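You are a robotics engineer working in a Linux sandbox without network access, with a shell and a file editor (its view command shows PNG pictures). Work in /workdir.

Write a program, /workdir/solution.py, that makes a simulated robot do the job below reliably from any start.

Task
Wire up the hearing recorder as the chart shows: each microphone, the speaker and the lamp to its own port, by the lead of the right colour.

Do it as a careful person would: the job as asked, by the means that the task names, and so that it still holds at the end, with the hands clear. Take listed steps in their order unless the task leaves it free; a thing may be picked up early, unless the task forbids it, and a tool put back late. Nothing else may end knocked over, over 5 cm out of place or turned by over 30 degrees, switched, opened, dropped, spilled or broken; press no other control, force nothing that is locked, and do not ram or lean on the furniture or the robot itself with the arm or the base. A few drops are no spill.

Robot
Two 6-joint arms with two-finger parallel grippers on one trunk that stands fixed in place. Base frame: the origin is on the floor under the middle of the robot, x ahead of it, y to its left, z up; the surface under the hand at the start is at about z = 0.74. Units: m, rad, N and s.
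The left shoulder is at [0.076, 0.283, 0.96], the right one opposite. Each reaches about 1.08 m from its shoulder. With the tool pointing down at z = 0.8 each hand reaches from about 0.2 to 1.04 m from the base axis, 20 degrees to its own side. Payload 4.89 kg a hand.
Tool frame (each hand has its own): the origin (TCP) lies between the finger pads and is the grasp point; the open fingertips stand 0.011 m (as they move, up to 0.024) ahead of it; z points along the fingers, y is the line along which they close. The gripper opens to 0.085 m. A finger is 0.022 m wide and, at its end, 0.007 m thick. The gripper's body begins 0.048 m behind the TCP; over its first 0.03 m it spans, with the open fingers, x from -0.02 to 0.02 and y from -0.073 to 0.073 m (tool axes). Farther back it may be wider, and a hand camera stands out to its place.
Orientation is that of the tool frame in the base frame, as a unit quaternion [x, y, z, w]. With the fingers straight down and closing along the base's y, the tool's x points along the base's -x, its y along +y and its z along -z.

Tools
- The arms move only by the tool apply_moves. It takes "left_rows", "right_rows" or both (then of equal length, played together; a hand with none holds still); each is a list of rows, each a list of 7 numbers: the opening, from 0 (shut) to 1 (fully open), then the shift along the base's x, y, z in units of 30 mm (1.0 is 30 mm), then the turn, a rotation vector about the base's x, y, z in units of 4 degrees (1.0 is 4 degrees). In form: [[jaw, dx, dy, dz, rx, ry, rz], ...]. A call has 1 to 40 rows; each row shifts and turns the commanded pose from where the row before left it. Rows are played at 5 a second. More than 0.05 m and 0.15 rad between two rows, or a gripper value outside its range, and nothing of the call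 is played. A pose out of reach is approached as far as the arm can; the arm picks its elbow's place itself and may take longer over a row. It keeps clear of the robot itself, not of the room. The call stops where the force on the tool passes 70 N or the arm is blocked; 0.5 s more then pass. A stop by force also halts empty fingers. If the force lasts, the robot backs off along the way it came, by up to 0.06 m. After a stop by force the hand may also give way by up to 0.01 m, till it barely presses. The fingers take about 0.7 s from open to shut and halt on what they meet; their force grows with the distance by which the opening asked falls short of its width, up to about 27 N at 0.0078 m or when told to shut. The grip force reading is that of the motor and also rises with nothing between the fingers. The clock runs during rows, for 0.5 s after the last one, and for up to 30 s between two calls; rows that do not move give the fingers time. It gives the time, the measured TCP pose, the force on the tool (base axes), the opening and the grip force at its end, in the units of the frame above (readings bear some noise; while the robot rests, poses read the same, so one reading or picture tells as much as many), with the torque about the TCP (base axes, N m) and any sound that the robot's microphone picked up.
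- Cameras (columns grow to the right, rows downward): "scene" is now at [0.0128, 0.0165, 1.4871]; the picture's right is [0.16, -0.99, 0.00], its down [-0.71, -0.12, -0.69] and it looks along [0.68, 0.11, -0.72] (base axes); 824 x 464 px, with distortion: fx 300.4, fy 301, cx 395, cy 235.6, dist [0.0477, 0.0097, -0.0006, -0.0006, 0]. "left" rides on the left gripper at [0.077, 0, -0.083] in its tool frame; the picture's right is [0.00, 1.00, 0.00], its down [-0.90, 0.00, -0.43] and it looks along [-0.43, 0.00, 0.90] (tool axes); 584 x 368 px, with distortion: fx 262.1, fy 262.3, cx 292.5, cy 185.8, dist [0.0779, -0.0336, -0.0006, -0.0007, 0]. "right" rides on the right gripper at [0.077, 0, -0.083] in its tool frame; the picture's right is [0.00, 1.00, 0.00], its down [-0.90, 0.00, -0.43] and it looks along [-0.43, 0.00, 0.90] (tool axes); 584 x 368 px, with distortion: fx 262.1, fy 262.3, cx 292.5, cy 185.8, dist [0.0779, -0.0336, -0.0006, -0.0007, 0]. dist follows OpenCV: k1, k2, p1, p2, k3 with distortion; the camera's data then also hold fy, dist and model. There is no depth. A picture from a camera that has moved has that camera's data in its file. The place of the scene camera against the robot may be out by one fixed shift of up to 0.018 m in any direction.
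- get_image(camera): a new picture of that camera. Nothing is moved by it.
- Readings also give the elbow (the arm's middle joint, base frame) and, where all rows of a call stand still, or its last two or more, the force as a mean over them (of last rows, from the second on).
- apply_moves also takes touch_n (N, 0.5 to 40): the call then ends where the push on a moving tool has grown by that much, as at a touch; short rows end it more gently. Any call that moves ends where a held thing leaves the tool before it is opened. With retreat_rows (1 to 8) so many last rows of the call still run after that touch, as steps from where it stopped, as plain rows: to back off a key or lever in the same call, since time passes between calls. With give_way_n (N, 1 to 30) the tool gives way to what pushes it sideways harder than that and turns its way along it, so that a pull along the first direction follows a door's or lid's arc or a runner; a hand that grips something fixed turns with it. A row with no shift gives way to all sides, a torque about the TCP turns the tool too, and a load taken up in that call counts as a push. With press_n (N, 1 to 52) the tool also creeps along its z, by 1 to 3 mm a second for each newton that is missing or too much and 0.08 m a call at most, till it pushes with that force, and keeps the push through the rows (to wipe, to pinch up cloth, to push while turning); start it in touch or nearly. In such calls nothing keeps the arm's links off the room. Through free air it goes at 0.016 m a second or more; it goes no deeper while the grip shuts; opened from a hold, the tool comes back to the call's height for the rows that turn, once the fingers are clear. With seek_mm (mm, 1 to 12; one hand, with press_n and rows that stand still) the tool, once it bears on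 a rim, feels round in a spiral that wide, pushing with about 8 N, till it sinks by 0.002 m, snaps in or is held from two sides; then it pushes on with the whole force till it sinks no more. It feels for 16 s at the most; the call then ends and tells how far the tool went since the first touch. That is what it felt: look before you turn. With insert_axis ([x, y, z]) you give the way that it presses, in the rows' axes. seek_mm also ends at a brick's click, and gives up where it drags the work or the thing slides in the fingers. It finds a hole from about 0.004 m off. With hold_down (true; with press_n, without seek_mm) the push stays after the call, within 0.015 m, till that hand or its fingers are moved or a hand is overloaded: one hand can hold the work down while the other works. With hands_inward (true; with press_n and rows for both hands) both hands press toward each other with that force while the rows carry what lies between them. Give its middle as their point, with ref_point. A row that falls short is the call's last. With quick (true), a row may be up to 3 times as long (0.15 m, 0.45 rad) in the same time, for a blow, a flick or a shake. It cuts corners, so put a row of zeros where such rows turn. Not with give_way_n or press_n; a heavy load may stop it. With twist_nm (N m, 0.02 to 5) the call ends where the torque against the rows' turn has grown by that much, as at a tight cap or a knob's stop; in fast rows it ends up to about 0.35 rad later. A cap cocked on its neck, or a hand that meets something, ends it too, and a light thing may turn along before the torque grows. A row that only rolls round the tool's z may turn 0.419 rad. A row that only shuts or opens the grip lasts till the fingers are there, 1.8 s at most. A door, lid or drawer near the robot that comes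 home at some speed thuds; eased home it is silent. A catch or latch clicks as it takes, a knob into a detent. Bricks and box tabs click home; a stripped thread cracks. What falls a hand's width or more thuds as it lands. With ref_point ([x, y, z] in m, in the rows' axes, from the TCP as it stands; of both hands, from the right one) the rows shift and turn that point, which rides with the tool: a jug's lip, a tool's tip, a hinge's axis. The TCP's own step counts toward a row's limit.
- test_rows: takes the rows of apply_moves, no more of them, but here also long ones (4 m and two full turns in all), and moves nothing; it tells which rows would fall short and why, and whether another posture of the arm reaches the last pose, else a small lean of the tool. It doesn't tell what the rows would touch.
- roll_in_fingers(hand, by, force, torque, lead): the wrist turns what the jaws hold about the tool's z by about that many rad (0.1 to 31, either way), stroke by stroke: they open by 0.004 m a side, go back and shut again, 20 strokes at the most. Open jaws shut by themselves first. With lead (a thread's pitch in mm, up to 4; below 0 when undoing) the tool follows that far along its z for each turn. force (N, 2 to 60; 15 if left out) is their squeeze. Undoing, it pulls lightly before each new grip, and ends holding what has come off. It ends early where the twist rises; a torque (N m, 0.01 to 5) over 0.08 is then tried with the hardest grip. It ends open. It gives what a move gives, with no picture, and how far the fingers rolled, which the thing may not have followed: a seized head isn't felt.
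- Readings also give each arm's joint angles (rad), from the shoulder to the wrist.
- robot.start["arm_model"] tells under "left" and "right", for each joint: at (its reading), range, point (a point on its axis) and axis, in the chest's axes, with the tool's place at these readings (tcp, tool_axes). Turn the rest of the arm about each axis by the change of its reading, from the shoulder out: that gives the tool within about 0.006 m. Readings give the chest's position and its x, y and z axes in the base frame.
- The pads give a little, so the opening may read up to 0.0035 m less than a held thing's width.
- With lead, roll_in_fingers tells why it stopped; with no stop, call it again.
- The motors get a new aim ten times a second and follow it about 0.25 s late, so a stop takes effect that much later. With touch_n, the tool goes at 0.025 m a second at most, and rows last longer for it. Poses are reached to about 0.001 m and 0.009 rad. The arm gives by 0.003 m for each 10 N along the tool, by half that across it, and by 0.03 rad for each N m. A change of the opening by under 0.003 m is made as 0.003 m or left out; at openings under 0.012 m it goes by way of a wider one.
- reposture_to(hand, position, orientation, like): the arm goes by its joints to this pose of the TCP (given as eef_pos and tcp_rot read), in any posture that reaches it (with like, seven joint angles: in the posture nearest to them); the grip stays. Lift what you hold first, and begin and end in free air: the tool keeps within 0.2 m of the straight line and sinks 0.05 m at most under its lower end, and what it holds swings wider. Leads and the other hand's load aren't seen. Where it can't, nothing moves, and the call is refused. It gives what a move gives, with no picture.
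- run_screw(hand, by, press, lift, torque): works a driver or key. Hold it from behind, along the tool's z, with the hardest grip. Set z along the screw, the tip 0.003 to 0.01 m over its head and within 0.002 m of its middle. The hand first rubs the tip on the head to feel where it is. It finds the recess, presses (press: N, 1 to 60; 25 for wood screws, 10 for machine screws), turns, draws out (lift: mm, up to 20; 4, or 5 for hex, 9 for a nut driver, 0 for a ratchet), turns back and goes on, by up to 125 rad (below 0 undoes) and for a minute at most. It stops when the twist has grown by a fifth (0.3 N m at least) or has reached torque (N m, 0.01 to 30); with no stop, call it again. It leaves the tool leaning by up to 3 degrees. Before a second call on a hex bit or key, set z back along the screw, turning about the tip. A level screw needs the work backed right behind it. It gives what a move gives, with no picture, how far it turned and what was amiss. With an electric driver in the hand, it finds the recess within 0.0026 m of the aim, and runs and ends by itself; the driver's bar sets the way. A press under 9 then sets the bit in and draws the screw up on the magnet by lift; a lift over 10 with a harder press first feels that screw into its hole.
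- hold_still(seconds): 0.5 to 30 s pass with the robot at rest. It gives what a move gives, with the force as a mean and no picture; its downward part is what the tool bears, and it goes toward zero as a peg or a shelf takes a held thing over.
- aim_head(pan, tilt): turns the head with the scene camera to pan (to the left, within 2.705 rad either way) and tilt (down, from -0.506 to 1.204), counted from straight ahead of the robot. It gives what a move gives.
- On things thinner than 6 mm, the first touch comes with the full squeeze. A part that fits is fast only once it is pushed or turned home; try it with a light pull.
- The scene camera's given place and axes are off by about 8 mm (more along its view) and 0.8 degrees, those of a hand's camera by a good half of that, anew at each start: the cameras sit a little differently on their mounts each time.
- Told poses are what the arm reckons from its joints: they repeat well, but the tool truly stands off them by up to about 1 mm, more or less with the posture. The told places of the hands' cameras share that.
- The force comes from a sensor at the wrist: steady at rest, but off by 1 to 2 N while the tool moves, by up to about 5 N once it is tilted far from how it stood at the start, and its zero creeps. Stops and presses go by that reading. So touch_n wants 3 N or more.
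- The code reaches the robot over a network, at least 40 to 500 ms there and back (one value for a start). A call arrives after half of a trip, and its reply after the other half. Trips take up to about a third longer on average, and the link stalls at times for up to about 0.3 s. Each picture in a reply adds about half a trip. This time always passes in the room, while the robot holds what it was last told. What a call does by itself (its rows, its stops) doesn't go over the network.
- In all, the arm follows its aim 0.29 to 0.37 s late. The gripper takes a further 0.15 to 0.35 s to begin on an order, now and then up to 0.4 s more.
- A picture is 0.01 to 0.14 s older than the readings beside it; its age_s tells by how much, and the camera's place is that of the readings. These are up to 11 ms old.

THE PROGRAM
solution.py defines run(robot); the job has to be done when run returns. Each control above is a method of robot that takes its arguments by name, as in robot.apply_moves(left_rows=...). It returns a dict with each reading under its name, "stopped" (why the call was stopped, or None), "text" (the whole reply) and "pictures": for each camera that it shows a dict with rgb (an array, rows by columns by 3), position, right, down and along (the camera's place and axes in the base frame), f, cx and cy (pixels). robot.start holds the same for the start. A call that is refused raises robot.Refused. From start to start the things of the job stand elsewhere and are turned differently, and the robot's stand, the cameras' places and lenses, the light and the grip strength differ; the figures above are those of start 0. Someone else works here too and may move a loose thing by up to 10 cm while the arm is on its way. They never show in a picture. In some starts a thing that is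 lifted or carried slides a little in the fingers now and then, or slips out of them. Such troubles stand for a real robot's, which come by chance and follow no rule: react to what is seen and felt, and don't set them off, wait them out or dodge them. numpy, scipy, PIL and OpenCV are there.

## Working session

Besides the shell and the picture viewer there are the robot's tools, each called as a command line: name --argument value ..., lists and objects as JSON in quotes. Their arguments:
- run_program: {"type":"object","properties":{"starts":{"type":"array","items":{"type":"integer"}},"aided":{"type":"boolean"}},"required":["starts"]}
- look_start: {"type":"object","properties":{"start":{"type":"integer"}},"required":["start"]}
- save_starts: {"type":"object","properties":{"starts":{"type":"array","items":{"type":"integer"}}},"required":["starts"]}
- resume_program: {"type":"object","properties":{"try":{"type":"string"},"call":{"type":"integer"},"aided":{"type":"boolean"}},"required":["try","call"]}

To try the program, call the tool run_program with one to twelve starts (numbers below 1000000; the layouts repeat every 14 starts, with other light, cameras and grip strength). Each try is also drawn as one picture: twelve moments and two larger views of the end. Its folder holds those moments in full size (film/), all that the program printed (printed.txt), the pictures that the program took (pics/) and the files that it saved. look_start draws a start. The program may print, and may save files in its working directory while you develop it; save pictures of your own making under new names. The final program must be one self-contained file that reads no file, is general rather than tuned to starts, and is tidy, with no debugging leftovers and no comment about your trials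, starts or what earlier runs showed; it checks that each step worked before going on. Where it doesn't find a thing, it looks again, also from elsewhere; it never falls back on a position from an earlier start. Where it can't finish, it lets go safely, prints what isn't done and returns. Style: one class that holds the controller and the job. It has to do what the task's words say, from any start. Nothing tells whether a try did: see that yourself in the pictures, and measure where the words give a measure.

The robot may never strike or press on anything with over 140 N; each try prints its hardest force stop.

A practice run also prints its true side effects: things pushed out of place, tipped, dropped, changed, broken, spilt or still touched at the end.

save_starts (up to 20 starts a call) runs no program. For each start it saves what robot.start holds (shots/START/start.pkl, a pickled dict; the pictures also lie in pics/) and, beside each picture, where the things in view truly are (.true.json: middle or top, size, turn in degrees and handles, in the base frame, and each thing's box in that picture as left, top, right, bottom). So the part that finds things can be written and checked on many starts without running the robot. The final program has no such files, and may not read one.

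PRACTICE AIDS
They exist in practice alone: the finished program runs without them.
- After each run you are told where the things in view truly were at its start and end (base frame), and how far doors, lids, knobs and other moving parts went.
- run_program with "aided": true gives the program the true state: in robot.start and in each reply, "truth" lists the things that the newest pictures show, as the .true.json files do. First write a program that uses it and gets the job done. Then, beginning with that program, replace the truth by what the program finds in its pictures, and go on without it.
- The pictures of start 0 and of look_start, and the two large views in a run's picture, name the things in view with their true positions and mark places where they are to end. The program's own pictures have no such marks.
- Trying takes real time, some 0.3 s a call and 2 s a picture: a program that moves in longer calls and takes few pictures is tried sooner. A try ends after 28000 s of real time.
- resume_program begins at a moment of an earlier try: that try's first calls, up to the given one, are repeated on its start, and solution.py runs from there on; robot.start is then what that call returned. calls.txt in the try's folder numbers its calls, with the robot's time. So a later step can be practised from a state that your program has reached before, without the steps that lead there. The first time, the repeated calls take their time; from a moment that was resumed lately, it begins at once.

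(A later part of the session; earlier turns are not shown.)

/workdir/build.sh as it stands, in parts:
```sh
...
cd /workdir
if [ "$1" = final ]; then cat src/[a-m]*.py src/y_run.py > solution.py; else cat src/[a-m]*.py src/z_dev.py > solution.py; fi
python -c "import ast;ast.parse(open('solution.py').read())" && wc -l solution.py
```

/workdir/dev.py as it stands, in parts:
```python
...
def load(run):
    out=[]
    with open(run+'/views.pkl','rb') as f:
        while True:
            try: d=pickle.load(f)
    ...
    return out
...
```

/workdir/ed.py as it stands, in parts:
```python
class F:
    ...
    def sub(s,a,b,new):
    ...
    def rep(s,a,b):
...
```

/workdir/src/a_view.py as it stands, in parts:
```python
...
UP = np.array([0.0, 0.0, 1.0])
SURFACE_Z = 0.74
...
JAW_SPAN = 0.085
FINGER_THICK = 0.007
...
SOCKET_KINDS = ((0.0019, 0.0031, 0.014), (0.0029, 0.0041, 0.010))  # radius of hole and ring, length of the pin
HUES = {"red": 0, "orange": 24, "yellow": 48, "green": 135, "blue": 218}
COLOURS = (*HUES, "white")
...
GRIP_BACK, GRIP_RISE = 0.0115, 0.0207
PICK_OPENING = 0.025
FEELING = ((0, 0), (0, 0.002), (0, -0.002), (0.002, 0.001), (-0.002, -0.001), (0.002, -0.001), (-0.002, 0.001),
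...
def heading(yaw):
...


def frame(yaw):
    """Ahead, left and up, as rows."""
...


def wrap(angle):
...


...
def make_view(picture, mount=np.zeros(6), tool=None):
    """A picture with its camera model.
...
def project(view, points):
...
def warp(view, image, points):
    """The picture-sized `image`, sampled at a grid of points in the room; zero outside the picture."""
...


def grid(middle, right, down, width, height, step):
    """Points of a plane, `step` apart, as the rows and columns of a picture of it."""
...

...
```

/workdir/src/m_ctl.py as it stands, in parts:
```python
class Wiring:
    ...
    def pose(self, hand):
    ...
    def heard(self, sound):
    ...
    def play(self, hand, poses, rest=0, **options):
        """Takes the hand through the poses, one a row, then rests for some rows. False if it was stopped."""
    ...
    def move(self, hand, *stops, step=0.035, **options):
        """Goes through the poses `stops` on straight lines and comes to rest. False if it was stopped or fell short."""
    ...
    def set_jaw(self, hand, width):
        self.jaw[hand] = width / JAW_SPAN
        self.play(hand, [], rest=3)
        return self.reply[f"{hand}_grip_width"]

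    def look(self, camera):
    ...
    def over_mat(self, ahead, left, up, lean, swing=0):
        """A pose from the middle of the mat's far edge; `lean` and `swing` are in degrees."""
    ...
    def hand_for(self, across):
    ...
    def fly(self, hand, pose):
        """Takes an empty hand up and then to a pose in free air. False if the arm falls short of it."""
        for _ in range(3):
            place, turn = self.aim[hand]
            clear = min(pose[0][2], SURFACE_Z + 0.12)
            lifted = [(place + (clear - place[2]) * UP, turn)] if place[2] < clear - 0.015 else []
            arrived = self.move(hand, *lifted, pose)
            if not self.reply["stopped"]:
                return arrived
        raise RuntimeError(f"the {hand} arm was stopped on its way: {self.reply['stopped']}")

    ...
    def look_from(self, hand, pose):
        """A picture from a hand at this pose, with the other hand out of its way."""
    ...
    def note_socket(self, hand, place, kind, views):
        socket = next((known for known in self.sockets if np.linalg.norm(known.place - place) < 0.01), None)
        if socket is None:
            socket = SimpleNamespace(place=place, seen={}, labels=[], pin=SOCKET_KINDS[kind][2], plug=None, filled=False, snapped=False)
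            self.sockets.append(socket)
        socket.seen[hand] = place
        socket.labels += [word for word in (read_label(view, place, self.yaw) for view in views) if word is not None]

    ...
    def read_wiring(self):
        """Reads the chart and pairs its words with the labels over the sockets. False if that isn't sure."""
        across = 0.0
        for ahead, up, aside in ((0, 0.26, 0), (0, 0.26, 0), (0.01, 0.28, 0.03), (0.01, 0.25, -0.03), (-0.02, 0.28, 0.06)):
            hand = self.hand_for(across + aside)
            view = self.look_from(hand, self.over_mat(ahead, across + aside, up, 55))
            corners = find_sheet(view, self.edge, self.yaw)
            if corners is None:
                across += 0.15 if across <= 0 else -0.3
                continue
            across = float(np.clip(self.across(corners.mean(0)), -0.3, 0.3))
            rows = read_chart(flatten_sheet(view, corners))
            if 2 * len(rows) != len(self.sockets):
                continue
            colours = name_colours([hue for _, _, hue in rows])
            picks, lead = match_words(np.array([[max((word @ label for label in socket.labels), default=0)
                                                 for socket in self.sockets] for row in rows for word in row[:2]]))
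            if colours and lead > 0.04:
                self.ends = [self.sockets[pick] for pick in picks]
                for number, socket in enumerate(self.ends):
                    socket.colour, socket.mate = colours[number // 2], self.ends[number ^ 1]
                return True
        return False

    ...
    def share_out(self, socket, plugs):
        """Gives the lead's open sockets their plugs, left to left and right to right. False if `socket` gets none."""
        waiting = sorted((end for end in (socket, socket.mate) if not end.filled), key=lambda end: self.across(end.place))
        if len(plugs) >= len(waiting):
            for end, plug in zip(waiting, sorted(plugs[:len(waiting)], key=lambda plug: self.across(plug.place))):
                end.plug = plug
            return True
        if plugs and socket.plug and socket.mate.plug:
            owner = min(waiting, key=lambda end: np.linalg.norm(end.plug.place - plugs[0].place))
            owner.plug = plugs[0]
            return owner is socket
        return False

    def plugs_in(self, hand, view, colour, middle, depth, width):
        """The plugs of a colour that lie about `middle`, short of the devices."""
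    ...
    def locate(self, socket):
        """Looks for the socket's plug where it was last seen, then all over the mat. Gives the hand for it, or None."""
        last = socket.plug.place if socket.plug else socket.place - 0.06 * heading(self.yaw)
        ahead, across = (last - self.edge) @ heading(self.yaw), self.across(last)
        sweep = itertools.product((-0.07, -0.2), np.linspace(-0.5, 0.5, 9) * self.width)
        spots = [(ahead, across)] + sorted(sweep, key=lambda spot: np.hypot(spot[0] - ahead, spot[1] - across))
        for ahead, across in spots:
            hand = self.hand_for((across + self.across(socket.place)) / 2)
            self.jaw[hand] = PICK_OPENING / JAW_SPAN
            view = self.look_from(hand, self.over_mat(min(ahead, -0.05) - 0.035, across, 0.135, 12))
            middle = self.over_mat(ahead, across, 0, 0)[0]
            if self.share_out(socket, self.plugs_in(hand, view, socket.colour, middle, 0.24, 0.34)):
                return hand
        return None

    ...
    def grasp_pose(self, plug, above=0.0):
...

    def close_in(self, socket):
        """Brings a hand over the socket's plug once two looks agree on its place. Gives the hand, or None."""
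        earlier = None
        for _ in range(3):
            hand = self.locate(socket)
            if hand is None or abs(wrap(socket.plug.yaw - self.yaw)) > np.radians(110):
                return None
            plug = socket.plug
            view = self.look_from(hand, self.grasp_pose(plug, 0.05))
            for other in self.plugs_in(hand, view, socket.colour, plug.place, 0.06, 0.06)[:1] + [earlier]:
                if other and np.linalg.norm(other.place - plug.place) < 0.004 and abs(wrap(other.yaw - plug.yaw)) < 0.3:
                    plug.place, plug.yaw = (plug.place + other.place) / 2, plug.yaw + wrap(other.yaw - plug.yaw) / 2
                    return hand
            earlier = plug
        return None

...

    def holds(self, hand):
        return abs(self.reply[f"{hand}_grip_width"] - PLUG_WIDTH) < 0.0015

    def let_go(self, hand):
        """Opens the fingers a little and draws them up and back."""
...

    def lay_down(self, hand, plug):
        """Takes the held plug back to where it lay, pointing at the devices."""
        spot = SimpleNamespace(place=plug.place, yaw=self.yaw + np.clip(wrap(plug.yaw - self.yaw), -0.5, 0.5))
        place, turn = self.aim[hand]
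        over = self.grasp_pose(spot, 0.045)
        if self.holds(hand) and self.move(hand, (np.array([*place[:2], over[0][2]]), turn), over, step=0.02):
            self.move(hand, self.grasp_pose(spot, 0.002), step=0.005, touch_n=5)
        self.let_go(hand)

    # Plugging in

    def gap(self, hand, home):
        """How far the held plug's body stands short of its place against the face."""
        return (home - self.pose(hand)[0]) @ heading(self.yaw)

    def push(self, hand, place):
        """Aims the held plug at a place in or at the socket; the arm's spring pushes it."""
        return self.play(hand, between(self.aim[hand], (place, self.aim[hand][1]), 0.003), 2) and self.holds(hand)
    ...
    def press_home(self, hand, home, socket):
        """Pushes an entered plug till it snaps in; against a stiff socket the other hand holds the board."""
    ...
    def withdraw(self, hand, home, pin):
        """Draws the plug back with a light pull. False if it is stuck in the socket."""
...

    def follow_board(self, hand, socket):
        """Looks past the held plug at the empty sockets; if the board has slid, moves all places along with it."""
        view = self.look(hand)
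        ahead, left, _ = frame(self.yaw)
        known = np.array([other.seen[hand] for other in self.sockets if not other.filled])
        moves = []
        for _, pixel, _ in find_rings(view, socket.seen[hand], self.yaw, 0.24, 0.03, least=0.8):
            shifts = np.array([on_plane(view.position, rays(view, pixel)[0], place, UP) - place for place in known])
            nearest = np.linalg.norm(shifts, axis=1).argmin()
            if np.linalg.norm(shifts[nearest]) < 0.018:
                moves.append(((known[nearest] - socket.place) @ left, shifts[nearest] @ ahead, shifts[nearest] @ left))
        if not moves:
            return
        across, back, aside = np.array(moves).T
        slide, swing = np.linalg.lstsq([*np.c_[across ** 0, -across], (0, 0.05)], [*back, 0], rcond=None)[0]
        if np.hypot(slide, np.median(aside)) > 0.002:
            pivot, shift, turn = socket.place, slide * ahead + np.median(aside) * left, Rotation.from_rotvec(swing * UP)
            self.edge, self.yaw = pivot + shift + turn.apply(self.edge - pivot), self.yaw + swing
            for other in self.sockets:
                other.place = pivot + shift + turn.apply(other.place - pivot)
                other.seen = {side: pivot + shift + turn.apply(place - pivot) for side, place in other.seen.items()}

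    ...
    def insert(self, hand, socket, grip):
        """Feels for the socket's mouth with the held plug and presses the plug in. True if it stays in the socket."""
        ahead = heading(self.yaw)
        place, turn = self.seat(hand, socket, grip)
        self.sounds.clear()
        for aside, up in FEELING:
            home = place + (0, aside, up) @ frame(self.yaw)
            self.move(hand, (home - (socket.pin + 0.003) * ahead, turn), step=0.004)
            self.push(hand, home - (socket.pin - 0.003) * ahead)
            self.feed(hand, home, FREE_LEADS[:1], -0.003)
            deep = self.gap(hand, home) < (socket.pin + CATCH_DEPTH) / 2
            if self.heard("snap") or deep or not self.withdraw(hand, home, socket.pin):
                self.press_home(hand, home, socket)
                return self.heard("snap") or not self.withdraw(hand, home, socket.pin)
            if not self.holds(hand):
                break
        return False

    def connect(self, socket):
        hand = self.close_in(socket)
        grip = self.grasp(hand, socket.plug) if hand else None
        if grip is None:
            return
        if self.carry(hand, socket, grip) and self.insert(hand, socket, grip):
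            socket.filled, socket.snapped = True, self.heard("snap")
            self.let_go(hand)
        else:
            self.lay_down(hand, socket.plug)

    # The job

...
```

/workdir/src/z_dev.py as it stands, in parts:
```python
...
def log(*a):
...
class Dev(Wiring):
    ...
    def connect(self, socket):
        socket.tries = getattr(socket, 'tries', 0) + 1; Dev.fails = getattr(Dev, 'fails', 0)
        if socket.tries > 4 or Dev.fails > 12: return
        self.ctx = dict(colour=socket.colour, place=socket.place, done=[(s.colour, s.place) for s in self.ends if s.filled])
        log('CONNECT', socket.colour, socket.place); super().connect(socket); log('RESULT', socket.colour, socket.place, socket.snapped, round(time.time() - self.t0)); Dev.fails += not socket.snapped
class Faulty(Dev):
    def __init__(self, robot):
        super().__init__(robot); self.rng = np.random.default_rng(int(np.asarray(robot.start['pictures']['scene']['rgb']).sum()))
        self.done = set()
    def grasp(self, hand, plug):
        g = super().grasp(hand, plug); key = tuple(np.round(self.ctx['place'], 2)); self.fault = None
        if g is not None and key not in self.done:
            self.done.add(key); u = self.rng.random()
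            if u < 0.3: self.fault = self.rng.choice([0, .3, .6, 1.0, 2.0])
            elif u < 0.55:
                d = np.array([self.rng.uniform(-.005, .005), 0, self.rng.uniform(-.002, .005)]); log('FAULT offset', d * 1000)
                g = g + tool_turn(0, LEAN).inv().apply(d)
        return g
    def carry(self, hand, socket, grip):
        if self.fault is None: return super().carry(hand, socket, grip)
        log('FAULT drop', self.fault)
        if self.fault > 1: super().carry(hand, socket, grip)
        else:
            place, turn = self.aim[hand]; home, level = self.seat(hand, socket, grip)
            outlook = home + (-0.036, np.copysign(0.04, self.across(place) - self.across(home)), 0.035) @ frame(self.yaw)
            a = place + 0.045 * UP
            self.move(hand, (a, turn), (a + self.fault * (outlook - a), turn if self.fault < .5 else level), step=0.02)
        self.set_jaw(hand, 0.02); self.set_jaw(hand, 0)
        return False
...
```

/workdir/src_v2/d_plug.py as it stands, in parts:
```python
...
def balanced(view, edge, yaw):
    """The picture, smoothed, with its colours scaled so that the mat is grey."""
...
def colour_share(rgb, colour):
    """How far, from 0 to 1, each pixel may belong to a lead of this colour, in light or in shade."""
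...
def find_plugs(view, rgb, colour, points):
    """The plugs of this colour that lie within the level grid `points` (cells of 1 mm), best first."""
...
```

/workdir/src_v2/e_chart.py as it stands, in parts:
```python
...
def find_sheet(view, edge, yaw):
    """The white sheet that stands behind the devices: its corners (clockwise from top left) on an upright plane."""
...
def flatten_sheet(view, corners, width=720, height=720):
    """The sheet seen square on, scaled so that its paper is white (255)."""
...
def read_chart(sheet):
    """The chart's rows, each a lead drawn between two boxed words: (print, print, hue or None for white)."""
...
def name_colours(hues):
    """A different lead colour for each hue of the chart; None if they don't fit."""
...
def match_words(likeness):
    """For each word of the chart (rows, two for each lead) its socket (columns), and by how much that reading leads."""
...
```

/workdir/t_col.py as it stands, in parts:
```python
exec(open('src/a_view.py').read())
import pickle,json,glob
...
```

View /workdir/v/a.png

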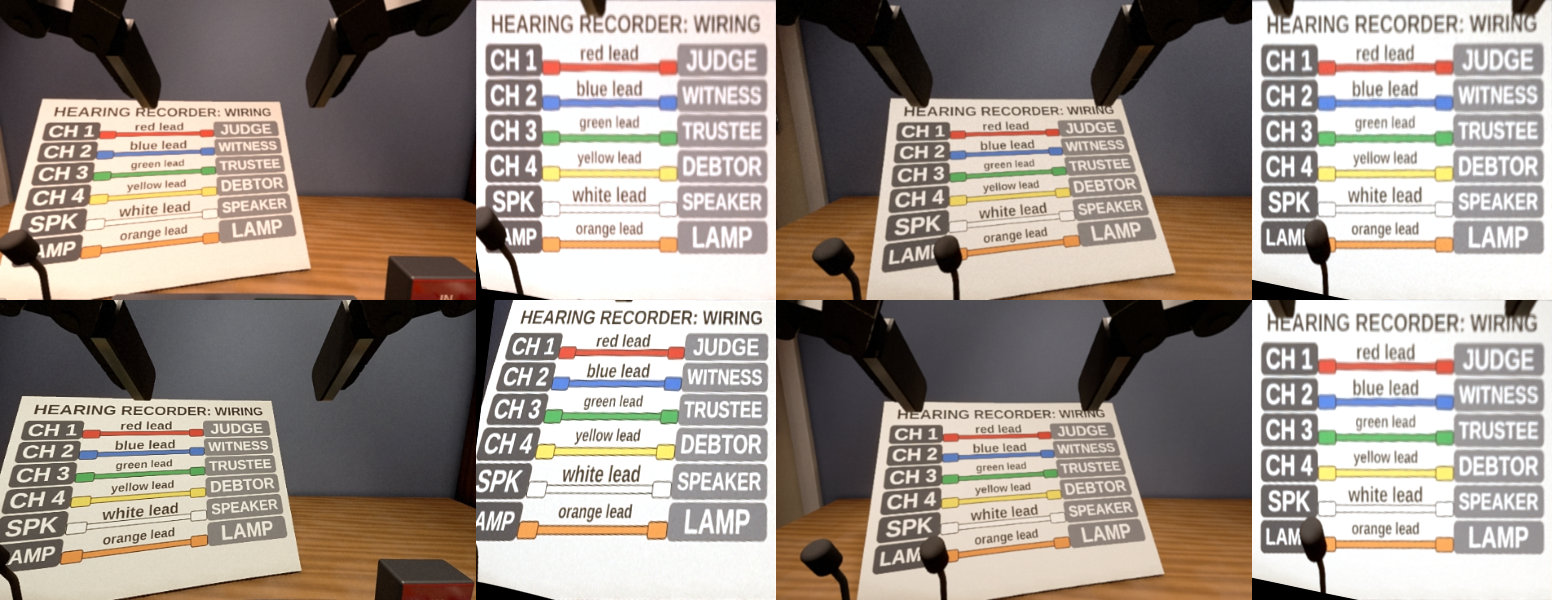

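```bash
cd /workdir && python - <<'EOF'
from ed import F
with F('src/d_plug.py') as f:
    f.s+='''

def clear_cord(rgb, colour, plug):
    """Follows the cord back from a plug, in the plug's picture. Gives the spot with the most room for the fingers."""
    def cover(share, middle, yaw, length, width):
        return warp(plug.view, share, grid(middle, *frame(yaw)[:2], length, width, 0.001)).mean()

    own, taken = colour_share(rgb, colour), np.max([colour_share(rgb, other) for other in COLOURS], 0)
    place, yaw, spots = plug.place - 0.025 * heading(plug.yaw), plug.yaw, []
    for number in range(8):
        seen, yaw = max((cover(own, place - 0.01 * heading(way), way, 0.02, 0.002), way)
                        for way in yaw + np.radians(np.arange(-15, 16, 3)))
        place = place - 0.008 * heading(yaw)
        cost = cover(taken, place, yaw, 0.03, 0.044) + 0.3 * (1 - seen) + 0.005 * number
        spots.append(SimpleNamespace(place=place, yaw=yaw, cost=cost))
    return min(spots, key=lambda spot: spot.cost)
'''
with F('src/m_ctl.py') as f:
    f.rep('''            socket = SimpleNamespace(place=place, seen={}, labels=[], pin=SOCKET_KINDS[kind][2], plug=None, filled=False, snapped=False)
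''','''            socket = SimpleNamespace(place=place, seen={}, labels=[], pin=SOCKET_KINDS[kind][2],
                                     plug=None, berth=None, filled=False, snapped=False)
''')
    f.sub('        across = 0.0\n','            if colours and lead','''        across, likeness = 0.0, 0
        for ahead, aside, up, lean in CHART_VIEWS:
            hand = self.hand_for(across + aside)
            view = self.look_from(hand, self.over_mat(ahead, across + aside, up, lean))
            corners = find_sheet(view, self.edge, self.yaw)
            if corners is None:
                across += 0.15 if across <= 0 else -0.3
                continue
            across = float(np.clip(self.across(corners.mean(0)), -0.3, 0.3))
            rows = read_chart(flatten_sheet(view, corners))
            if 2 * len(rows) != len(self.sockets):
                continue
            colours = name_colours([hue for _, _, hue in rows])
            likeness = np.maximum(likeness, [[max((word @ label for label in socket.labels), default=0)
                                              for socket in self.sockets] for row in rows for word in row[:2]])
            picks, lead = match_words(likeness)
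''')
    f.rep('''                end.plug = plug
''','''                end.plug, end.berth = plug, end.berth or plug
''')
    f.sub('    def close_in(','    def holds(','''    def look_closer(self, hand, socket):
        """The socket's plug as the hand sees it from just over it: a list of one, or none."""
        view = self.look_from(hand, self.grasp_pose(socket.plug, 0.05))
        return self.plugs_in(hand, view, socket.colour, socket.plug.place, 0.06, 0.06)[:1]

    def close_in(self, socket):
        """Brings a hand over the socket's plug once two looks agree on its place. Gives the hand, or None."""
        earlier = []
        for _ in range(3):
            hand = self.locate(socket)
            if hand is None:
                return None
            plug = socket.plug
            for other in self.look_closer(hand, socket) + earlier:
                if np.linalg.norm(other.place - plug.place) < 0.004 and abs(wrap(other.yaw - plug.yaw)) < 0.3:
                    plug.place, plug.yaw = (plug.place + other.place) / 2, plug.yaw + wrap(other.yaw - plug.yaw) / 2
                    return hand
            earlier = [plug]
        return None

    def grasp(self, hand, plug):
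        """Pinches a plug by its body. Gives the body's middle in the tool frame, or None."""
        if not self.move(hand, self.grasp_pose(plug, 0.022), step=0.01, touch_n=5):
            return None
        if not self.move(hand, self.grasp_pose(plug), step=0.005, touch_n=5):
            place, turn = self.pose(hand)
            if place[2] > plug.place[2] + GRIP_RISE + 0.004:
                return None
            self.move(hand, (place + 0.001 * UP, turn))
        self.set_jaw(hand, 0)
        if not self.holds(hand):
            self.let_go(hand)
            return None
        place, turn = self.pose(hand)
        return turn.inv().apply(plug.place - place) * (1, 0, 1)

''')
    f.rep('''        self.play(hand, [], rest=3)
        return self.reply[f"{hand}_grip_width"]
''','''        self.play(hand, [], rest=3)
''')
    f.rep('''0.24, 0.34)):
                return hand
''','''0.24, 0.34)):
                return hand if abs(wrap(socket.plug.yaw - self.yaw)) < np.radians(110) else None
''')
    f.sub('    def lay_down(','    # Plugging in','''    def lay_down(self, hand, socket, behind=0.0):
        """Lays the socket's plug, held so far `behind` its middle, where it first lay and pointing at the devices."""
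        place = self.over_mat(-0.06 - behind, self.across(socket.berth.place), self.level[hand] - SURFACE_Z, 0)[0]
        spot = SimpleNamespace(place=place, yaw=self.yaw)
        over = self.grasp_pose(spot, 0.06)
        place, turn = self.aim[hand]
        lifted = np.array([*place[:2], over[0][2]]) - 0.02 * heading(self.yaw), turn
        if self.move(hand, lifted, over, step=0.01, touch_n=8):
            self.move(hand, self.grasp_pose(spot, 0.002), step=0.005, touch_n=5)
        self.let_go(hand)
        socket.plug = SimpleNamespace(place=spot.place + behind * heading(self.yaw), yaw=self.yaw)

    def fetch_by_cord(self, socket):
        """Takes a plug that lies on or against something by its cord and lays it in the open."""
        hand = self.locate(socket)
        if hand is None:
            return
        plug = [*self.look_closer(hand, socket), socket.plug][0]
        spot = clear_cord(balanced(plug.view, self.edge, self.yaw), socket.colour, plug)
        if self.move(hand, self.grasp_pose(spot, 0.045), step=0.01, touch_n=5):
            self.move(hand, self.grasp_pose(spot, -0.006), step=0.005, touch_n=4)
            place, turn = self.pose(hand)
            self.move(hand, (place + 0.0015 * UP, turn))
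            self.set_jaw(hand, 0)
            self.lay_down(hand, socket, np.linalg.norm(spot.place - plug.place))

''')
    f.rep('''    def follow_board(''','''    def regrip(self, hand):
        """Takes a plug that sticks in its socket farther back, for the fingers may have met the device."""
        self.set_jaw(hand, 0.022)
        place, turn = self.pose(hand)
        self.move(hand, (place - 0.006 * heading(self.yaw), turn))
        self.set_jaw(hand, 0)

    def follow_board(''')
    f.rep('''                return self.heard("snap") or not self.withdraw(hand, home, socket.pin)
''','''                if not self.heard("snap"):
                    if self.withdraw(hand, home, socket.pin):
                        return False
                    self.regrip(hand)
                    self.press_home(hand, home, socket)
                return True
''')
    f.rep('''            socket.filled, socket.snapped = True, self.heard("snap")
            self.let_go(hand)
        else:
            self.lay_down(hand, socket.plug)
''','''            socket.filled, socket.snapped = True, self.heard("snap")
        if self.holds(hand) and not socket.filled:
            self.lay_down(hand, socket)
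        else:
            self.let_go(hand)
''')
    f.rep('''            for _ in range(3):
                if not self.ends[number].filled:
                    self.connect(self.ends[number])
''','''            for step in (self.connect, self.connect, self.fetch_by_cord) * 2 + (self.connect,):
                if not self.ends[number].filled:
                    step(self.ends[number])
''')
with F('src/a_view.py') as f:
    f.rep('HUES = {','''CHART_VIEWS = ((0.01, 0.02, 0.3, 49), (0.02, 0, 0.32, 45), (0, 0.05, 0.28, 52), (0.01, -0.05, 0.3, 49),
               (0, 0, 0.26, 55), (-0.02, 0.06, 0.28, 55))  # ahead, aside, up, lean
HUES = {''')
EOF
rm -f v/a.png; python - <<'EOF'
import sys; sys.path.insert(0,'/workdir')
from replay import *
from dev import load
ims=[]
for r,items in (('019_start121',[(35,'yellow',(.7976,-.1125)),(51,'orange',(.78,-.0836))]),('019_start122',[(40,'red',(.8616,.2794))]),('019_start123',[(27,'green',(.7974,.2915)),(54,'red',(.7816,.2526))]),('019_start125',[(45,'red',(.8728,.2798))])):
    D={d['n']:d for d in load('runs/'+r)}
    for n,c,xy in items:
        d=D[n]; v=make_view(d['pic'],d['mount'],d['tool']); rgb=balanced(v,d['edge'],d['yaw'])
        p=find_plugs(v,rgb,c,grid(np.array([*xy,d['level']]),*frame(0)[:2],.05,.05,.001))[0]; s=clear_cord(rgb,c,p); print(round(np.linalg.norm(s.place-p.place),3),round(float(s.cost),2),end='; ')
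        im=v.rgb.copy()
        for side in (1,-1):
            q=s.place+np.array([(a,side*b,0) for a,b in ((-.011,.0125),(.011,.0125),(.011,.0195),(-.011,.0195))])@frame(s.yaw); cv2.polylines(im,[np.int32(project(v,q))],True,(255,0,255),1)
        ims.append(im[:260,140:440])
cv2.imwrite('v/a.png',np.hstack(ims)[...,::-1])
EOF
```

```text
0.065 0.24; 0.073 0.13; 0.041 0.24; 0.073 0.23; 0.073 0.12; 0.056 0.19; 
```

View /workdir/v/a.png

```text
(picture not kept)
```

```bash
cd /workdir && grep -n "def fetch_by_cord" src/m_ctl.py && python - <<'EOF'
from ed import F
with F('src/d_plug.py') as f:
    f.rep('cover(taken, place, yaw, 0.03, 0.044)','cover(taken, place, yaw, 0.03, CORD_OPENING + 2 * FINGER_THICK + 0.004)')
with F('src/a_view.py') as f:
    f.rep('PICK_OPENING = 0.025','PICK_OPENING, CORD_OPENING = 0.025, 0.015')
with F('src/m_ctl.py') as f:
    f.rep('''socket.colour, plug)
        if self.move''','''socket.colour, plug)
        self.jaw[hand] = CORD_OPENING / JAW_SPAN
        if self.move''')
with F('src/z_dev.py') as f:
    f.rep("socket.tries > 4 or Dev.fails > 12","socket.tries > 6 or Dev.fails > 20")
    f.rep("class Faulty(Dev):",'''    def fetch_by_cord(self, socket):
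        if getattr(socket, 'tries', 0) > 6 or Dev.fails > 20: return
        log('CONNECT', 'CORD', socket.colour, socket.place); super().fetch_by_cord(socket); log('RESULT', 'cord', None, round(time.time() - self.t0))
    def regrip(self, hand): log('FAULT regrip'); super().regrip(hand)
class Faulty(Dev):''')
    f.rep('''        g = super().grasp(hand, plug); key = tuple(np.round(self.ctx['place'], 2)); self.fault = None
''','''        key = tuple(np.round(self.ctx['place'], 2)); self.fault = None; key = self.cur
        if key not in self.done and np.random.rand() < 0.12:
            log('FAULT deep grip'); plug.place = plug.place + 0.0065 * heading(plug.yaw)
        g = super().grasp(hand, plug)
''')
    f.rep("    def grasp(self, hand, plug):","    def connect(self, socket): self.cur = id(socket); super().connect(socket)\n    def grasp(self, hand, plug):")
EOF
cat > fsum.py <<'EOF'
import re,sys,glob
for d in sorted(glob.glob(f'runs/{int(sys.argv[1]):03d}_start*')):
    T=open(d+'/log.txt').read(); out=[]; prev=False
    for i,b in enumerate(T.split('CONNECT')[1:]):
        ok=bool(re.search(r'RESULT.* True',b)); h=b.split()
        if 'FAULT' in b or not ok or prev:
            f=','.join(re.sub(r' +',' ',re.sub(r'(\.\d)\d+',r'\1',x)) for x in re.findall(r'FAULT ([^\n]*)',b)); w=re.findall(r'fetch_by_cord [lr] .* w (\S+)',b)[-1:]
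            why='' if ok or 'drop' in f or w else ('insert' if 'FEED' in b else 'grasp' if ' grasp ' in b else f'look{b.count("PLUGS")}')
            out.append(f"{i}:{h[0]} {f}{why}{'w'+w[0] if w else ''}{'' if b.count(' insert ')<2 else ' x%d'%b.count(' insert ')}{' OK' if ok else ''}")
        prev=not ok
    print(d[5:],'ok',len(re.findall(r'RESULT.* True',T)),'chart',len(re.findall('look .* read_wiring',T)),'TB' if 'Traceback' in T else '','|',' | '.join(out))
EOF
./build.sh
```

```text
323:    def fetch_by_cord(self, socket):
1177 solution.py
```

run_program --starts '[121,122,123,125,139,130]' --aided true

```text
start 121: the program ran to its end; ended at 938 s after 438 calls; force stops 0; side effects: none; picture: runs/021_start121/film.png
truly, at the start (base frame, m): red lead middle [0.68, 0.271, 0.753]; red plug middle [0.789, 0.232, 0.756], turned -91.0 degrees; red plug middle [0.79, 0.304, 0.756], turned -92.0 degrees; blue lead middle [0.684, 0.401, 0.753]; blue plug middle [0.792, 0.362, 0.756], turned -91.0 degrees; blue plug middle [0.794, 0.434, 0.756], turned -92.0 degrees; green lead middle [0.677, 0.141, 0.753]; green plug middle [0.785, 0.102, 0.756], turned -91.0 degrees; green plug middle [0.787, 0.174, 0.756], turned -92.0 degrees; yellow lead middle [0.674, 0.011, 0.753]; yellow plug middle [0.784, 0.044, 0.756], turned -92.0 degrees; yellow plug middle [0.782, -0.028, 0.756], turned -91.0 degrees; white lead middle [0.667, -0.249, 0.753]; white plug middle [0.777, -0.215, 0.756], turned -92.0 degrees; white plug middle [0.775, -0.288, 0.756], turned -91.0 degrees; orange lead middle [0.67, -0.119, 0.753]
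truly, at the end (base frame, m): red lead middle [0.754, 0.295, 0.763]; red plug middle [0.838, 0.168, 0.776], turned -93.0 degrees; red plug middle [0.845, 0.422, 0.776], turned -91.0 degrees; blue lead middle [0.734, 0.199, 0.764]; blue plug middle [0.836, 0.13, 0.776], turned -92.0 degrees; blue plug middle [0.839, 0.248, 0.776], turned -93.0 degrees; green lead middle [0.749, 0.217, 0.762]; green plug middle [0.835, 0.092, 0.776], turned -93.0 degrees; green plug middle [0.843, 0.334, 0.776], turned -91.0 degrees; yellow lead middle [0.738, -0.063, 0.766]; yellow plug middle [0.833, 0.054, 0.776], turned -91.0 degrees; yellow plug middle [0.825, -0.188, 0.776], turned -93.0 degrees; white lead middle [0.754, -0.127, 0.769]; white plug middle [0.833, 0.016, 0.776], turned -92.0 degrees; white plug middle [0.822, -0.276, 0.776], turned -93.0 degrees; orange lead middle [0.722, -0.054, 0.761]

start 122: the program ran to its end; ended at 1363 s after 617 calls; force stops 0; side effects: none; picture: runs/021_start122/film.png
truly, at the start (base frame, m): red lead middle [0.728, 0.219, 0.753]; red plug middle [0.836, 0.181, 0.756], turned -91.0 degrees; red plug middle [0.838, 0.253, 0.756], turned -92.0 degrees; blue lead middle [0.731, 0.35, 0.753]; blue plug middle [0.839, 0.311, 0.756], turned -91.0 degrees; blue plug middle [0.841, 0.383, 0.756], turned -92.0 degrees; green lead middle [0.724, 0.09, 0.753]; green plug middle [0.832, 0.051, 0.756], turned -91.0 degrees; green plug middle [0.834, 0.123, 0.756], turned -92.0 degrees; yellow lead middle [0.721, -0.04, 0.753]; yellow plug middle [0.831, -0.007, 0.756], turned -92.0 degrees; yellow plug middle [0.829, -0.079, 0.756], turned -91.0 degrees; white lead middle [0.714, -0.3, 0.753]; white plug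 middle [0.824, -0.267, 0.756], turned -92.0 degrees; white plug middle [0.822, -0.339, 0.756], turned -91.0 degrees; orange lead middle [0.717, -0.17, 0.753]
truly, at the end (base frame, m): red lead middle [0.765, 0.182, 0.762]; red plug middle [0.889, 0.116, 0.776], turned -93.0 degrees; red plug middle [0.835, 0.255, 0.762], turned -107.0 degrees; blue lead middle [0.783, 0.139, 0.764]; blue plug middle [0.888, 0.078, 0.776], turned -93.0 degrees; blue plug middle [0.892, 0.195, 0.776], turned -92.0 degrees; green lead middle [0.802, 0.165, 0.761]; green plug middle [0.886, 0.04, 0.776], turned -93.0 degrees; green plug middle [0.896, 0.282, 0.776], turned -91.0 degrees; yellow lead middle [0.789, -0.115, 0.765]; yellow plug middle [0.885, 0.001, 0.776], turned -92.0 degrees; yellow plug middle [0.874, -0.241, 0.776], turned -93.0 degrees; white lead middle [0.802, -0.179, 0.769]; white plug middle [0.883, -0.037, 0.776], turned -91.0 degrees; white plug middle [0.87, -0.328, 0.776], turned -94.0 degrees; orange lead middle [0.771, -0.105, 0.76]
Not done: the red lead is not home in its socket at [0.909 0.37  0.776].

start 123: the program ran to its end; ended at 723 s after 394 calls; force stops 0; side effects: none; picture: runs/021_start123/film.png
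truly, at the start (base frame, m): red lead middle [0.668, 0.22, 0.753]; red plug middle [0.777, 0.184, 0.756], turned -90.0 degrees; red plug middle [0.777, 0.256, 0.756], turned -90.0 degrees; blue lead middle [0.668, 0.35, 0.753]; blue plug middle [0.777, 0.314, 0.756], turned -90.0 degrees; blue plug middle [0.777, 0.386, 0.756], turned -90.0 degrees; green lead middle [0.668, 0.09, 0.753]; green plug middle [0.777, 0.054, 0.756], turned -90.0 degrees; green plug middle [0.777, 0.126, 0.756], turned -90.0 degrees; yellow lead middle [0.668, -0.04, 0.753]; yellow plug middle [0.777, -0.004, 0.756], turned -90.0 degrees; yellow plug middle [0.777, -0.076, 0.756], turned -90.0 degrees; white lead middle [0.668, -0.3, 0.753]; white plug middle [0.777, -0.264, 0.756], turned -90.0 degrees; white plug middle [0.777, -0.336, 0.756], turned -90.0 degrees; orange lead middle [0.668, -0.17, 0.753]
truly, at the end (base frame, m): red lead middle [0.736, 0.244, 0.763]; red plug middle [0.823, 0.12, 0.776], turned -91.0 degrees; red plug middle [0.822, 0.374, 0.776], turned -89.0 degrees; blue lead middle [0.716, 0.143, 0.763]; blue plug middle [0.822, 0.082, 0.776], turned -90.0 degrees; blue plug middle [0.823, 0.2, 0.776], turned -90.0 degrees; green lead middle [0.733, 0.167, 0.762]; green plug middle [0.823, 0.044, 0.776], turned -91.0 degrees; green plug middle [0.823, 0.287, 0.776], turned -89.0 degrees; yellow lead middle [0.731, -0.115, 0.765]; yellow plug middle [0.822, 0.006, 0.776], turned -89.0 degrees; yellow plug middle [0.822, -0.237, 0.776], turned -91.0 degrees; white lead middle [0.748, -0.178, 0.769]; white plug middle [0.822, -0.032, 0.776], turned -90.0 degrees; white plug middle [0.822, -0.324, 0.776], turned -91.0 degrees; orange lead middle [0.715, -0.106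, 0.761]

start 125: the program ran to its end; ended at 975 s after 429 calls; force stops 0; side effects: none; picture: runs/021_start125/film.png
truly, at the start (base frame, m): red lead middle [0.734, 0.116, 0.753]; red plug middle [0.844, 0.082, 0.756], turned -89.0 degrees; red plug middle [0.843, 0.154, 0.756], turned -89.0 degrees; blue lead middle [0.733, 0.246, 0.753]; blue plug middle [0.842, 0.212, 0.756], turned -89.0 degrees; blue plug middle [0.842, 0.284, 0.756], turned -89.0 degrees; green lead middle [0.735, -0.013, 0.753]; green plug middle [0.845, -0.048, 0.756], turned -89.0 degrees; green plug middle [0.844, 0.024, 0.756], turned -89.0 degrees; yellow lead middle [0.736, -0.144, 0.753]; yellow plug middle [0.845, -0.106, 0.756], turned -89.0 degrees; yellow plug middle [0.846, -0.178, 0.756], turned -89.0 degrees; white lead middle [0.739, -0.403, 0.753]; white plug middle [0.848, -0.366, 0.756], turned -90.0 degrees; white plug middle [0.849, -0.438, 0.756], turned -89.0 degrees; orange lead middle [0.738, -0.274, 0.753]
truly, at the end (base frame, m): red lead middle [0.806, 0.141, 0.763]; red plug middle [0.895, 0.018, 0.776], turned -90.0 degrees; red plug middle [0.891, 0.272, 0.776], turned -88.0 degrees; blue lead middle [0.788, 0.038, 0.763]; blue plug middle [0.897, -0.02, 0.776], turned -89.0 degrees; blue plug middle [0.894, 0.097, 0.776], turned -89.0 degrees; green lead middle [0.804, 0.063, 0.762]; green plug middle [0.897, -0.057, 0.776], turned -90.0 degrees; green plug middle [0.892, 0.184, 0.776], turned -88.0 degrees; yellow lead middle [0.809, -0.218, 0.765]; yellow plug middle [0.897, -0.096, 0.776], turned -88.0 degrees; yellow plug middle [0.902, -0.338, 0.776], turned -90.0 degrees; white lead middle [0.828, -0.28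, 0.769]; white plug middle [0.899, -0.134, 0.776], turned -89.0 degrees; white plug middle [0.904, -0.426, 0.776], turned -90.0 degrees; orange lead middle [0.792, -0.209, 0.761]

start 139: the program ran to its end; ended at 942 s after 421 calls; force stops 0; side effects: none; picture: runs/021_start139/film.png
truly, at the start (base frame, m): red lead middle [0.734, 0.116, 0.753]; red plug middle [0.844, 0.082, 0.756], turned -89.0 degrees; red plug middle [0.843, 0.154, 0.756], turned -89.0 degrees; blue lead middle [0.733, 0.246, 0.753]; blue plug middle [0.842, 0.212, 0.756], turned -89.0 degrees; blue plug middle [0.842, 0.284, 0.756], turned -89.0 degrees; green lead middle [0.735, -0.013, 0.753]; green plug middle [0.845, -0.048, 0.756], turned -89.0 degrees; green plug middle [0.844, 0.024, 0.756], turned -89.0 degrees; yellow lead middle [0.736, -0.144, 0.753]; yellow plug middle [0.845, -0.106, 0.756], turned -89.0 degrees; yellow plug middle [0.846, -0.178, 0.756], turned -89.0 degrees; white lead middle [0.739, -0.403, 0.753]; white plug middle [0.848, -0.366, 0.756], turned -90.0 degrees; white plug middle [0.849, -0.438, 0.756], turned -89.0 degrees; orange lead middle [0.738, -0.274, 0.753]
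truly, at the end (base frame, m): red lead middle [0.802, 0.142, 0.763]; red plug middle [0.891, 0.018, 0.776], turned -90.0 degrees; red plug middle [0.887, 0.272, 0.776], turned -89.0 degrees; blue lead middle [0.783, 0.039, 0.763]; blue plug middle [0.891, -0.02, 0.776], turned -90.0 degrees; blue plug middle [0.89, 0.098, 0.776], turned -89.0 degrees; green lead middle [0.8, 0.062, 0.761]; green plug middle [0.891, -0.058, 0.776], turned -90.0 degrees; green plug middle [0.888, 0.184, 0.776], turned -88.0 degrees; yellow lead middle [0.802, -0.217, 0.765]; yellow plug middle [0.892, -0.096, 0.776], turned -89.0 degrees; yellow plug middle [0.893, -0.338, 0.776], turned -91.0 degrees; white lead middle [0.82, -0.281, 0.769]; white plug middle [0.892, -0.134, 0.776], turned -89.0 degrees; white plug middle [0.895, -0.427, 0.776], turned -91.0 degrees; orange lead middle [0.785, -0.209, 0.761]

start 130: the program ran to its end; ended at 742 s after 389 calls; force stops 0; side effects: none; picture: runs/021_start130/film.png
truly, at the start (base frame, m): red lead middle [0.668, 0.32, 0.753]; red plug middle [0.777, 0.284, 0.756], turned -90.0 degrees; red plug middle [0.777, 0.356, 0.756], turned -90.0 degrees; blue lead middle [0.668, 0.45, 0.753]; blue plug middle [0.777, 0.414, 0.756], turned -90.0 degrees; blue plug middle [0.777, 0.486, 0.756], turned -90.0 degrees; green lead middle [0.668, 0.19, 0.753]; green plug middle [0.777, 0.154, 0.756], turned -90.0 degrees; green plug middle [0.777, 0.226, 0.756], turned -90.0 degrees; yellow lead middle [0.668, 0.06, 0.753]; yellow plug middle [0.777, 0.096, 0.756], turned -90.0 degrees; yellow plug middle [0.777, 0.024, 0.756], turned -90.0 degrees; white lead middle [0.668, -0.2, 0.753]; white plug middle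 [0.777, -0.164, 0.756], turned -90.0 degrees; white plug middle [0.777, -0.236, 0.756], turned -90.0 degrees; orange lead middle [0.668, -0.07, 0.753]
truly, at the end (base frame, m): red lead middle [0.736, 0.344, 0.763]; red plug middle [0.824, 0.22, 0.776], turned -91.0 degrees; red plug middle [0.822, 0.474, 0.776], turned -89.0 degrees; blue lead middle [0.716, 0.243, 0.763]; blue plug middle [0.824, 0.182, 0.776], turned -90.0 degrees; blue plug middle [0.823, 0.3, 0.776], turned -90.0 degrees; green lead middle [0.732, 0.266, 0.762]; green plug middle [0.823, 0.144, 0.776], turned -91.0 degrees; green plug middle [0.822, 0.386, 0.776], turned -89.0 degrees; yellow lead middle [0.733, -0.015, 0.765]; yellow plug middle [0.823, 0.106, 0.776], turned -89.0 degrees; yellow plug middle [0.823, -0.137, 0.776], turned -91.0 degrees; white lead middle [0.749, -0.078, 0.769]; white plug middle [0.823, 0.068, 0.776], turned -90.0 degrees; white plug middle [0.823, -0.224, 0.776], turned -91.0 degrees; orange lead middle [0.716, -0.005, 0.761]
```

```bash
cd /workdir && python fsum.py 21
```

```text
021_start121 ok 12 chart 1  | 1:green offset [-1.6 0. 2.1] OK | 2:red offset [-0.9 0. 4.5] x2 OK | 4:blue drop 0.6 | 5:blue grasp | 6:CORD w0.0023 | 7:blue  OK | 8:red offset [-4.6 0. 3.1] x2 OK | 12:orange drop 2.0 | 13:orange  OK
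021_start122 ok 11 chart 1  | 0:green drop 0.6 | 1:green  OK | 5:blue deep grip OK | 6:red drop 0.3 | 7:red grasp | 8:CORD w0.0026 | 9:red insert | 10:red insert x8 | 11:CORD w0.0026 | 12:red grasp | 13:white  OK | 17:orange deep grip OK | 18:white drop 0.0 | 19:white grasp | 20:CORD w0.0026 | 21:white  OK | 22:red insert
021_start123 ok 12 chart 1  | 1:green drop 2.0 | 2:green  OK | 3:green offset [-3.4 0. -1.8] OK | 6:blue offset [ 3.2 0. -1.5] x3 OK | 8:yellow deep grip OK | 9:yellow offset [0.7 0. 1.1] OK | 10:orange offset [3.5 0. 3.4] OK | 11:orange offset [ 2.8 0. -1.2] OK | 12:white drop 2.0 | 13:white  OK
021_start125 ok 12 chart 1  | 1:green deep grip,offset [-0.7 0. 2.7 ] OK | 2:red drop 0.6 | 3:red  OK | 6:blue drop 2.0 | 7:blue  OK | 8:yellow offset [-1.7 0. -1.0] OK | 12:orange offset [1.9 0. 1.0] OK | 13:white deep grip,regrip OK
021_start130 ok 12 chart 1  | 0:green drop 0.3 | 1:green  OK | 3:red drop 0.0 | 4:red  OK | 7:red offset [ 4.3 0. -1.3 ] OK | 8:yellow offset [-3.1 0. -1.2] OK | 12:orange drop 2.0 | 13:orange  OK
021_start139 ok 12 chart 1  | 0:green deep grip,offset [ 4.6 0. -0.5] OK | 1:green drop 1.0 | 2:green  OK | 3:yellow drop 2.0 | 4:yellow  OK | 5:yellow offset [4.8 0. 0.3] OK | 10:red drop 0.0 | 11:red  OK | 12:orange drop 0.6 | 13:orange  OK | 14:orange drop 1.0 | 15:orange  OK | 16:white offset [-2.8 0. 2.6] OK
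```

```bash
cd /workdir && python att.py 021_start122:9:2 021_start122:10:1 021_start122:12:2 021_start122:22:1 | cut -c1-200; python cond.py runs/021_start122 9 22 | tail -n +2 | cut -c1-400
```

```text
021_start122:9:2  red [0.8956 0.3694 0.7759]
   47  PLUGS red ['(0.8373 0.2452 0.7559 yaw 16 s 0.91)'] [([0.879, 0.116, 0.776], -92.0), ([0.835, 0.246, 0.761], -78.0)]
   48  PLUGS red ['(0.8358 0.2469 0.7559 yaw 8 s 0.88)'] [([0.879, 0.116, 0.776], -92.0), ([0.835, 0.246, 0.761], -78.0)]
021_start122:10:1  red [0.8956 0.3694 0.7759]
   50  PLUGS red ['(0.8296 0.2543 0.7559 yaw -18 s 0.87)'] [([0.882, 0.116, 0.776], -92.0), ([0.827, 0.254, 0.762], -99.0)]
   51  604.0 grasp l [0.8183 0.2566 0.7793] err [ 0.7 0.1 -0. ] F [-0.2, 0.3, 1.6] w 0.0248 stopped in row 8 (left hand): the force on the tool changed by as much as was asked; the commanded pose now 
021_start122:12:2  red [0.9016 0.3702 0.7759]
   55  PLUGS red ['(0.8460 0.2554 0.7559 yaw -36 s 0.90)', '(0.7745 0.2642 0.7559 yaw -158 s 0.59)'] [([0.887, 0.115, 0.776], -93.0), ([0.843, 0.255, 0.761], -113.0)]
   56  PLUGS red ['(0.8440 0.2530 0.7559 yaw -20 s 0.84)'] [([0.887, 0.115, 0.776], -93.0), ([0.843, 0.255, 0.761], -113.0)]
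   56  806.9 grasp l [0.8361 0.2601 0.7812] err [1.2 0.6 0.1] F [1.2, 0.4, 2.1] w 0.0248 stopped in row 7 (left hand): the force on the tool changed by as much as was asked; the commanded pose now lie
021_start122:22:1  red [0.9068 0.3692 0.7759]
   93  PLUGS red ['(0.8465 0.2551 0.7559 yaw -34 s 0.89)', '(0.7958 0.2732 0.7559 yaw 26 s 0.56)'] [([0.888, 0.116, 0.776], -93.0), ([0.844, 0.255, 0.761], -114.0)]
   94  1238.7 grasp l [0.8363 0.2598 0.7801] err [ 1.3 0.1 -0. ] F [1.0, 0.1, 2.4] w 0.0251 stopped in row 8 (left hand): the force on the tool changed by as much as was asked; the commanded pose now 
9: red [0.8956 0.3694 0.7759] 
      500.9 look_closer l [0.8263 0.2422 0.8264] err [ 0.1 0.2 -0.2] F [-0.9, 0.1, -0.7] w 0.0248 
     M[(0.95,[1.5,1.1])] / 11.2:1N 9.5:7N 9.3:15N 9.2:18N 9.5:1N H0.3 H0.3 H0.9 H35.0 8.7:20N 8.4:25N 8.2:32N 5.3:28N 4.0:33N 2.8:32N 1.3:31N -0.7:29N -3.7:27N -3.1:1N 1.9:1N 6.2:1N 11.0:1N 15.6:0N 20.1:0N 
      583.2 lay_down l [0.8208 0.2532 0.8363] err [-0.1 0.6 -0.3] F [-0.9, 0.2, -0.8] w 0.0129 
     
      587.6 lay_down l [0.8205 0.2531 0.7817] err [-0.3 0.4 -0.1] F [-0.3, 0.4, 0.3] w 0.0129 stopped in row 17 (left hand): the force on the tool changed by as much as was asked; the commanded pose now lies on the 
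     d(0.2,3.9) False 1623
22: red [0.9068 0.3692 0.7759] 
      1232.7 look_closer l [0.8375 0.2622 0.8262] err [ 0.6 0.7 -0.4] F [0.2, -0.4, -0.6] w 0.0248 
     
      1238.7 grasp l [0.8363 0.2598 0.7801] err [ 1.3 0.1 -0. ] F [1.0, 0.1, 2.4] w 0.0251 stopped in row 8 (left hand): the force on the tool changed by as much as was asked; the commanded pose now lies on the row'
     M[2.4,0.4]0.0[(0.95,[2.4,0.4])] / 11.3:0N 9.3:8N 9.1:14N 8.8:21N 9.3:2N H0.4 H0.0 H1.6 H35.2 8.6:19N 8.4:22N 7.8:28N 5.3:30N 2.4:28N -1.6:25N -5.4:26N -4.5:2N -0.2:0N 4.5:0N 9.2:0N 14.5:0N 19.1:0N 
      1313.0 lay_down l [0.8329 0.2525 0.8362] err [-0.1 0.1 -0.4] F [-0.3, -0.3, -1.0] w 0.0129 
     
      1316.9 lay_down l [0.833 0.2518 0.7872] err [ 0.1 -0.6 0. ] F [-0.4, -0.5, -0.7] w 0.0129 stopped in row 15 (left hand): the force on the tool changed by as much as was asked; the commanded pose now lies on th
     d(-0.1,6.5) False 3799
```

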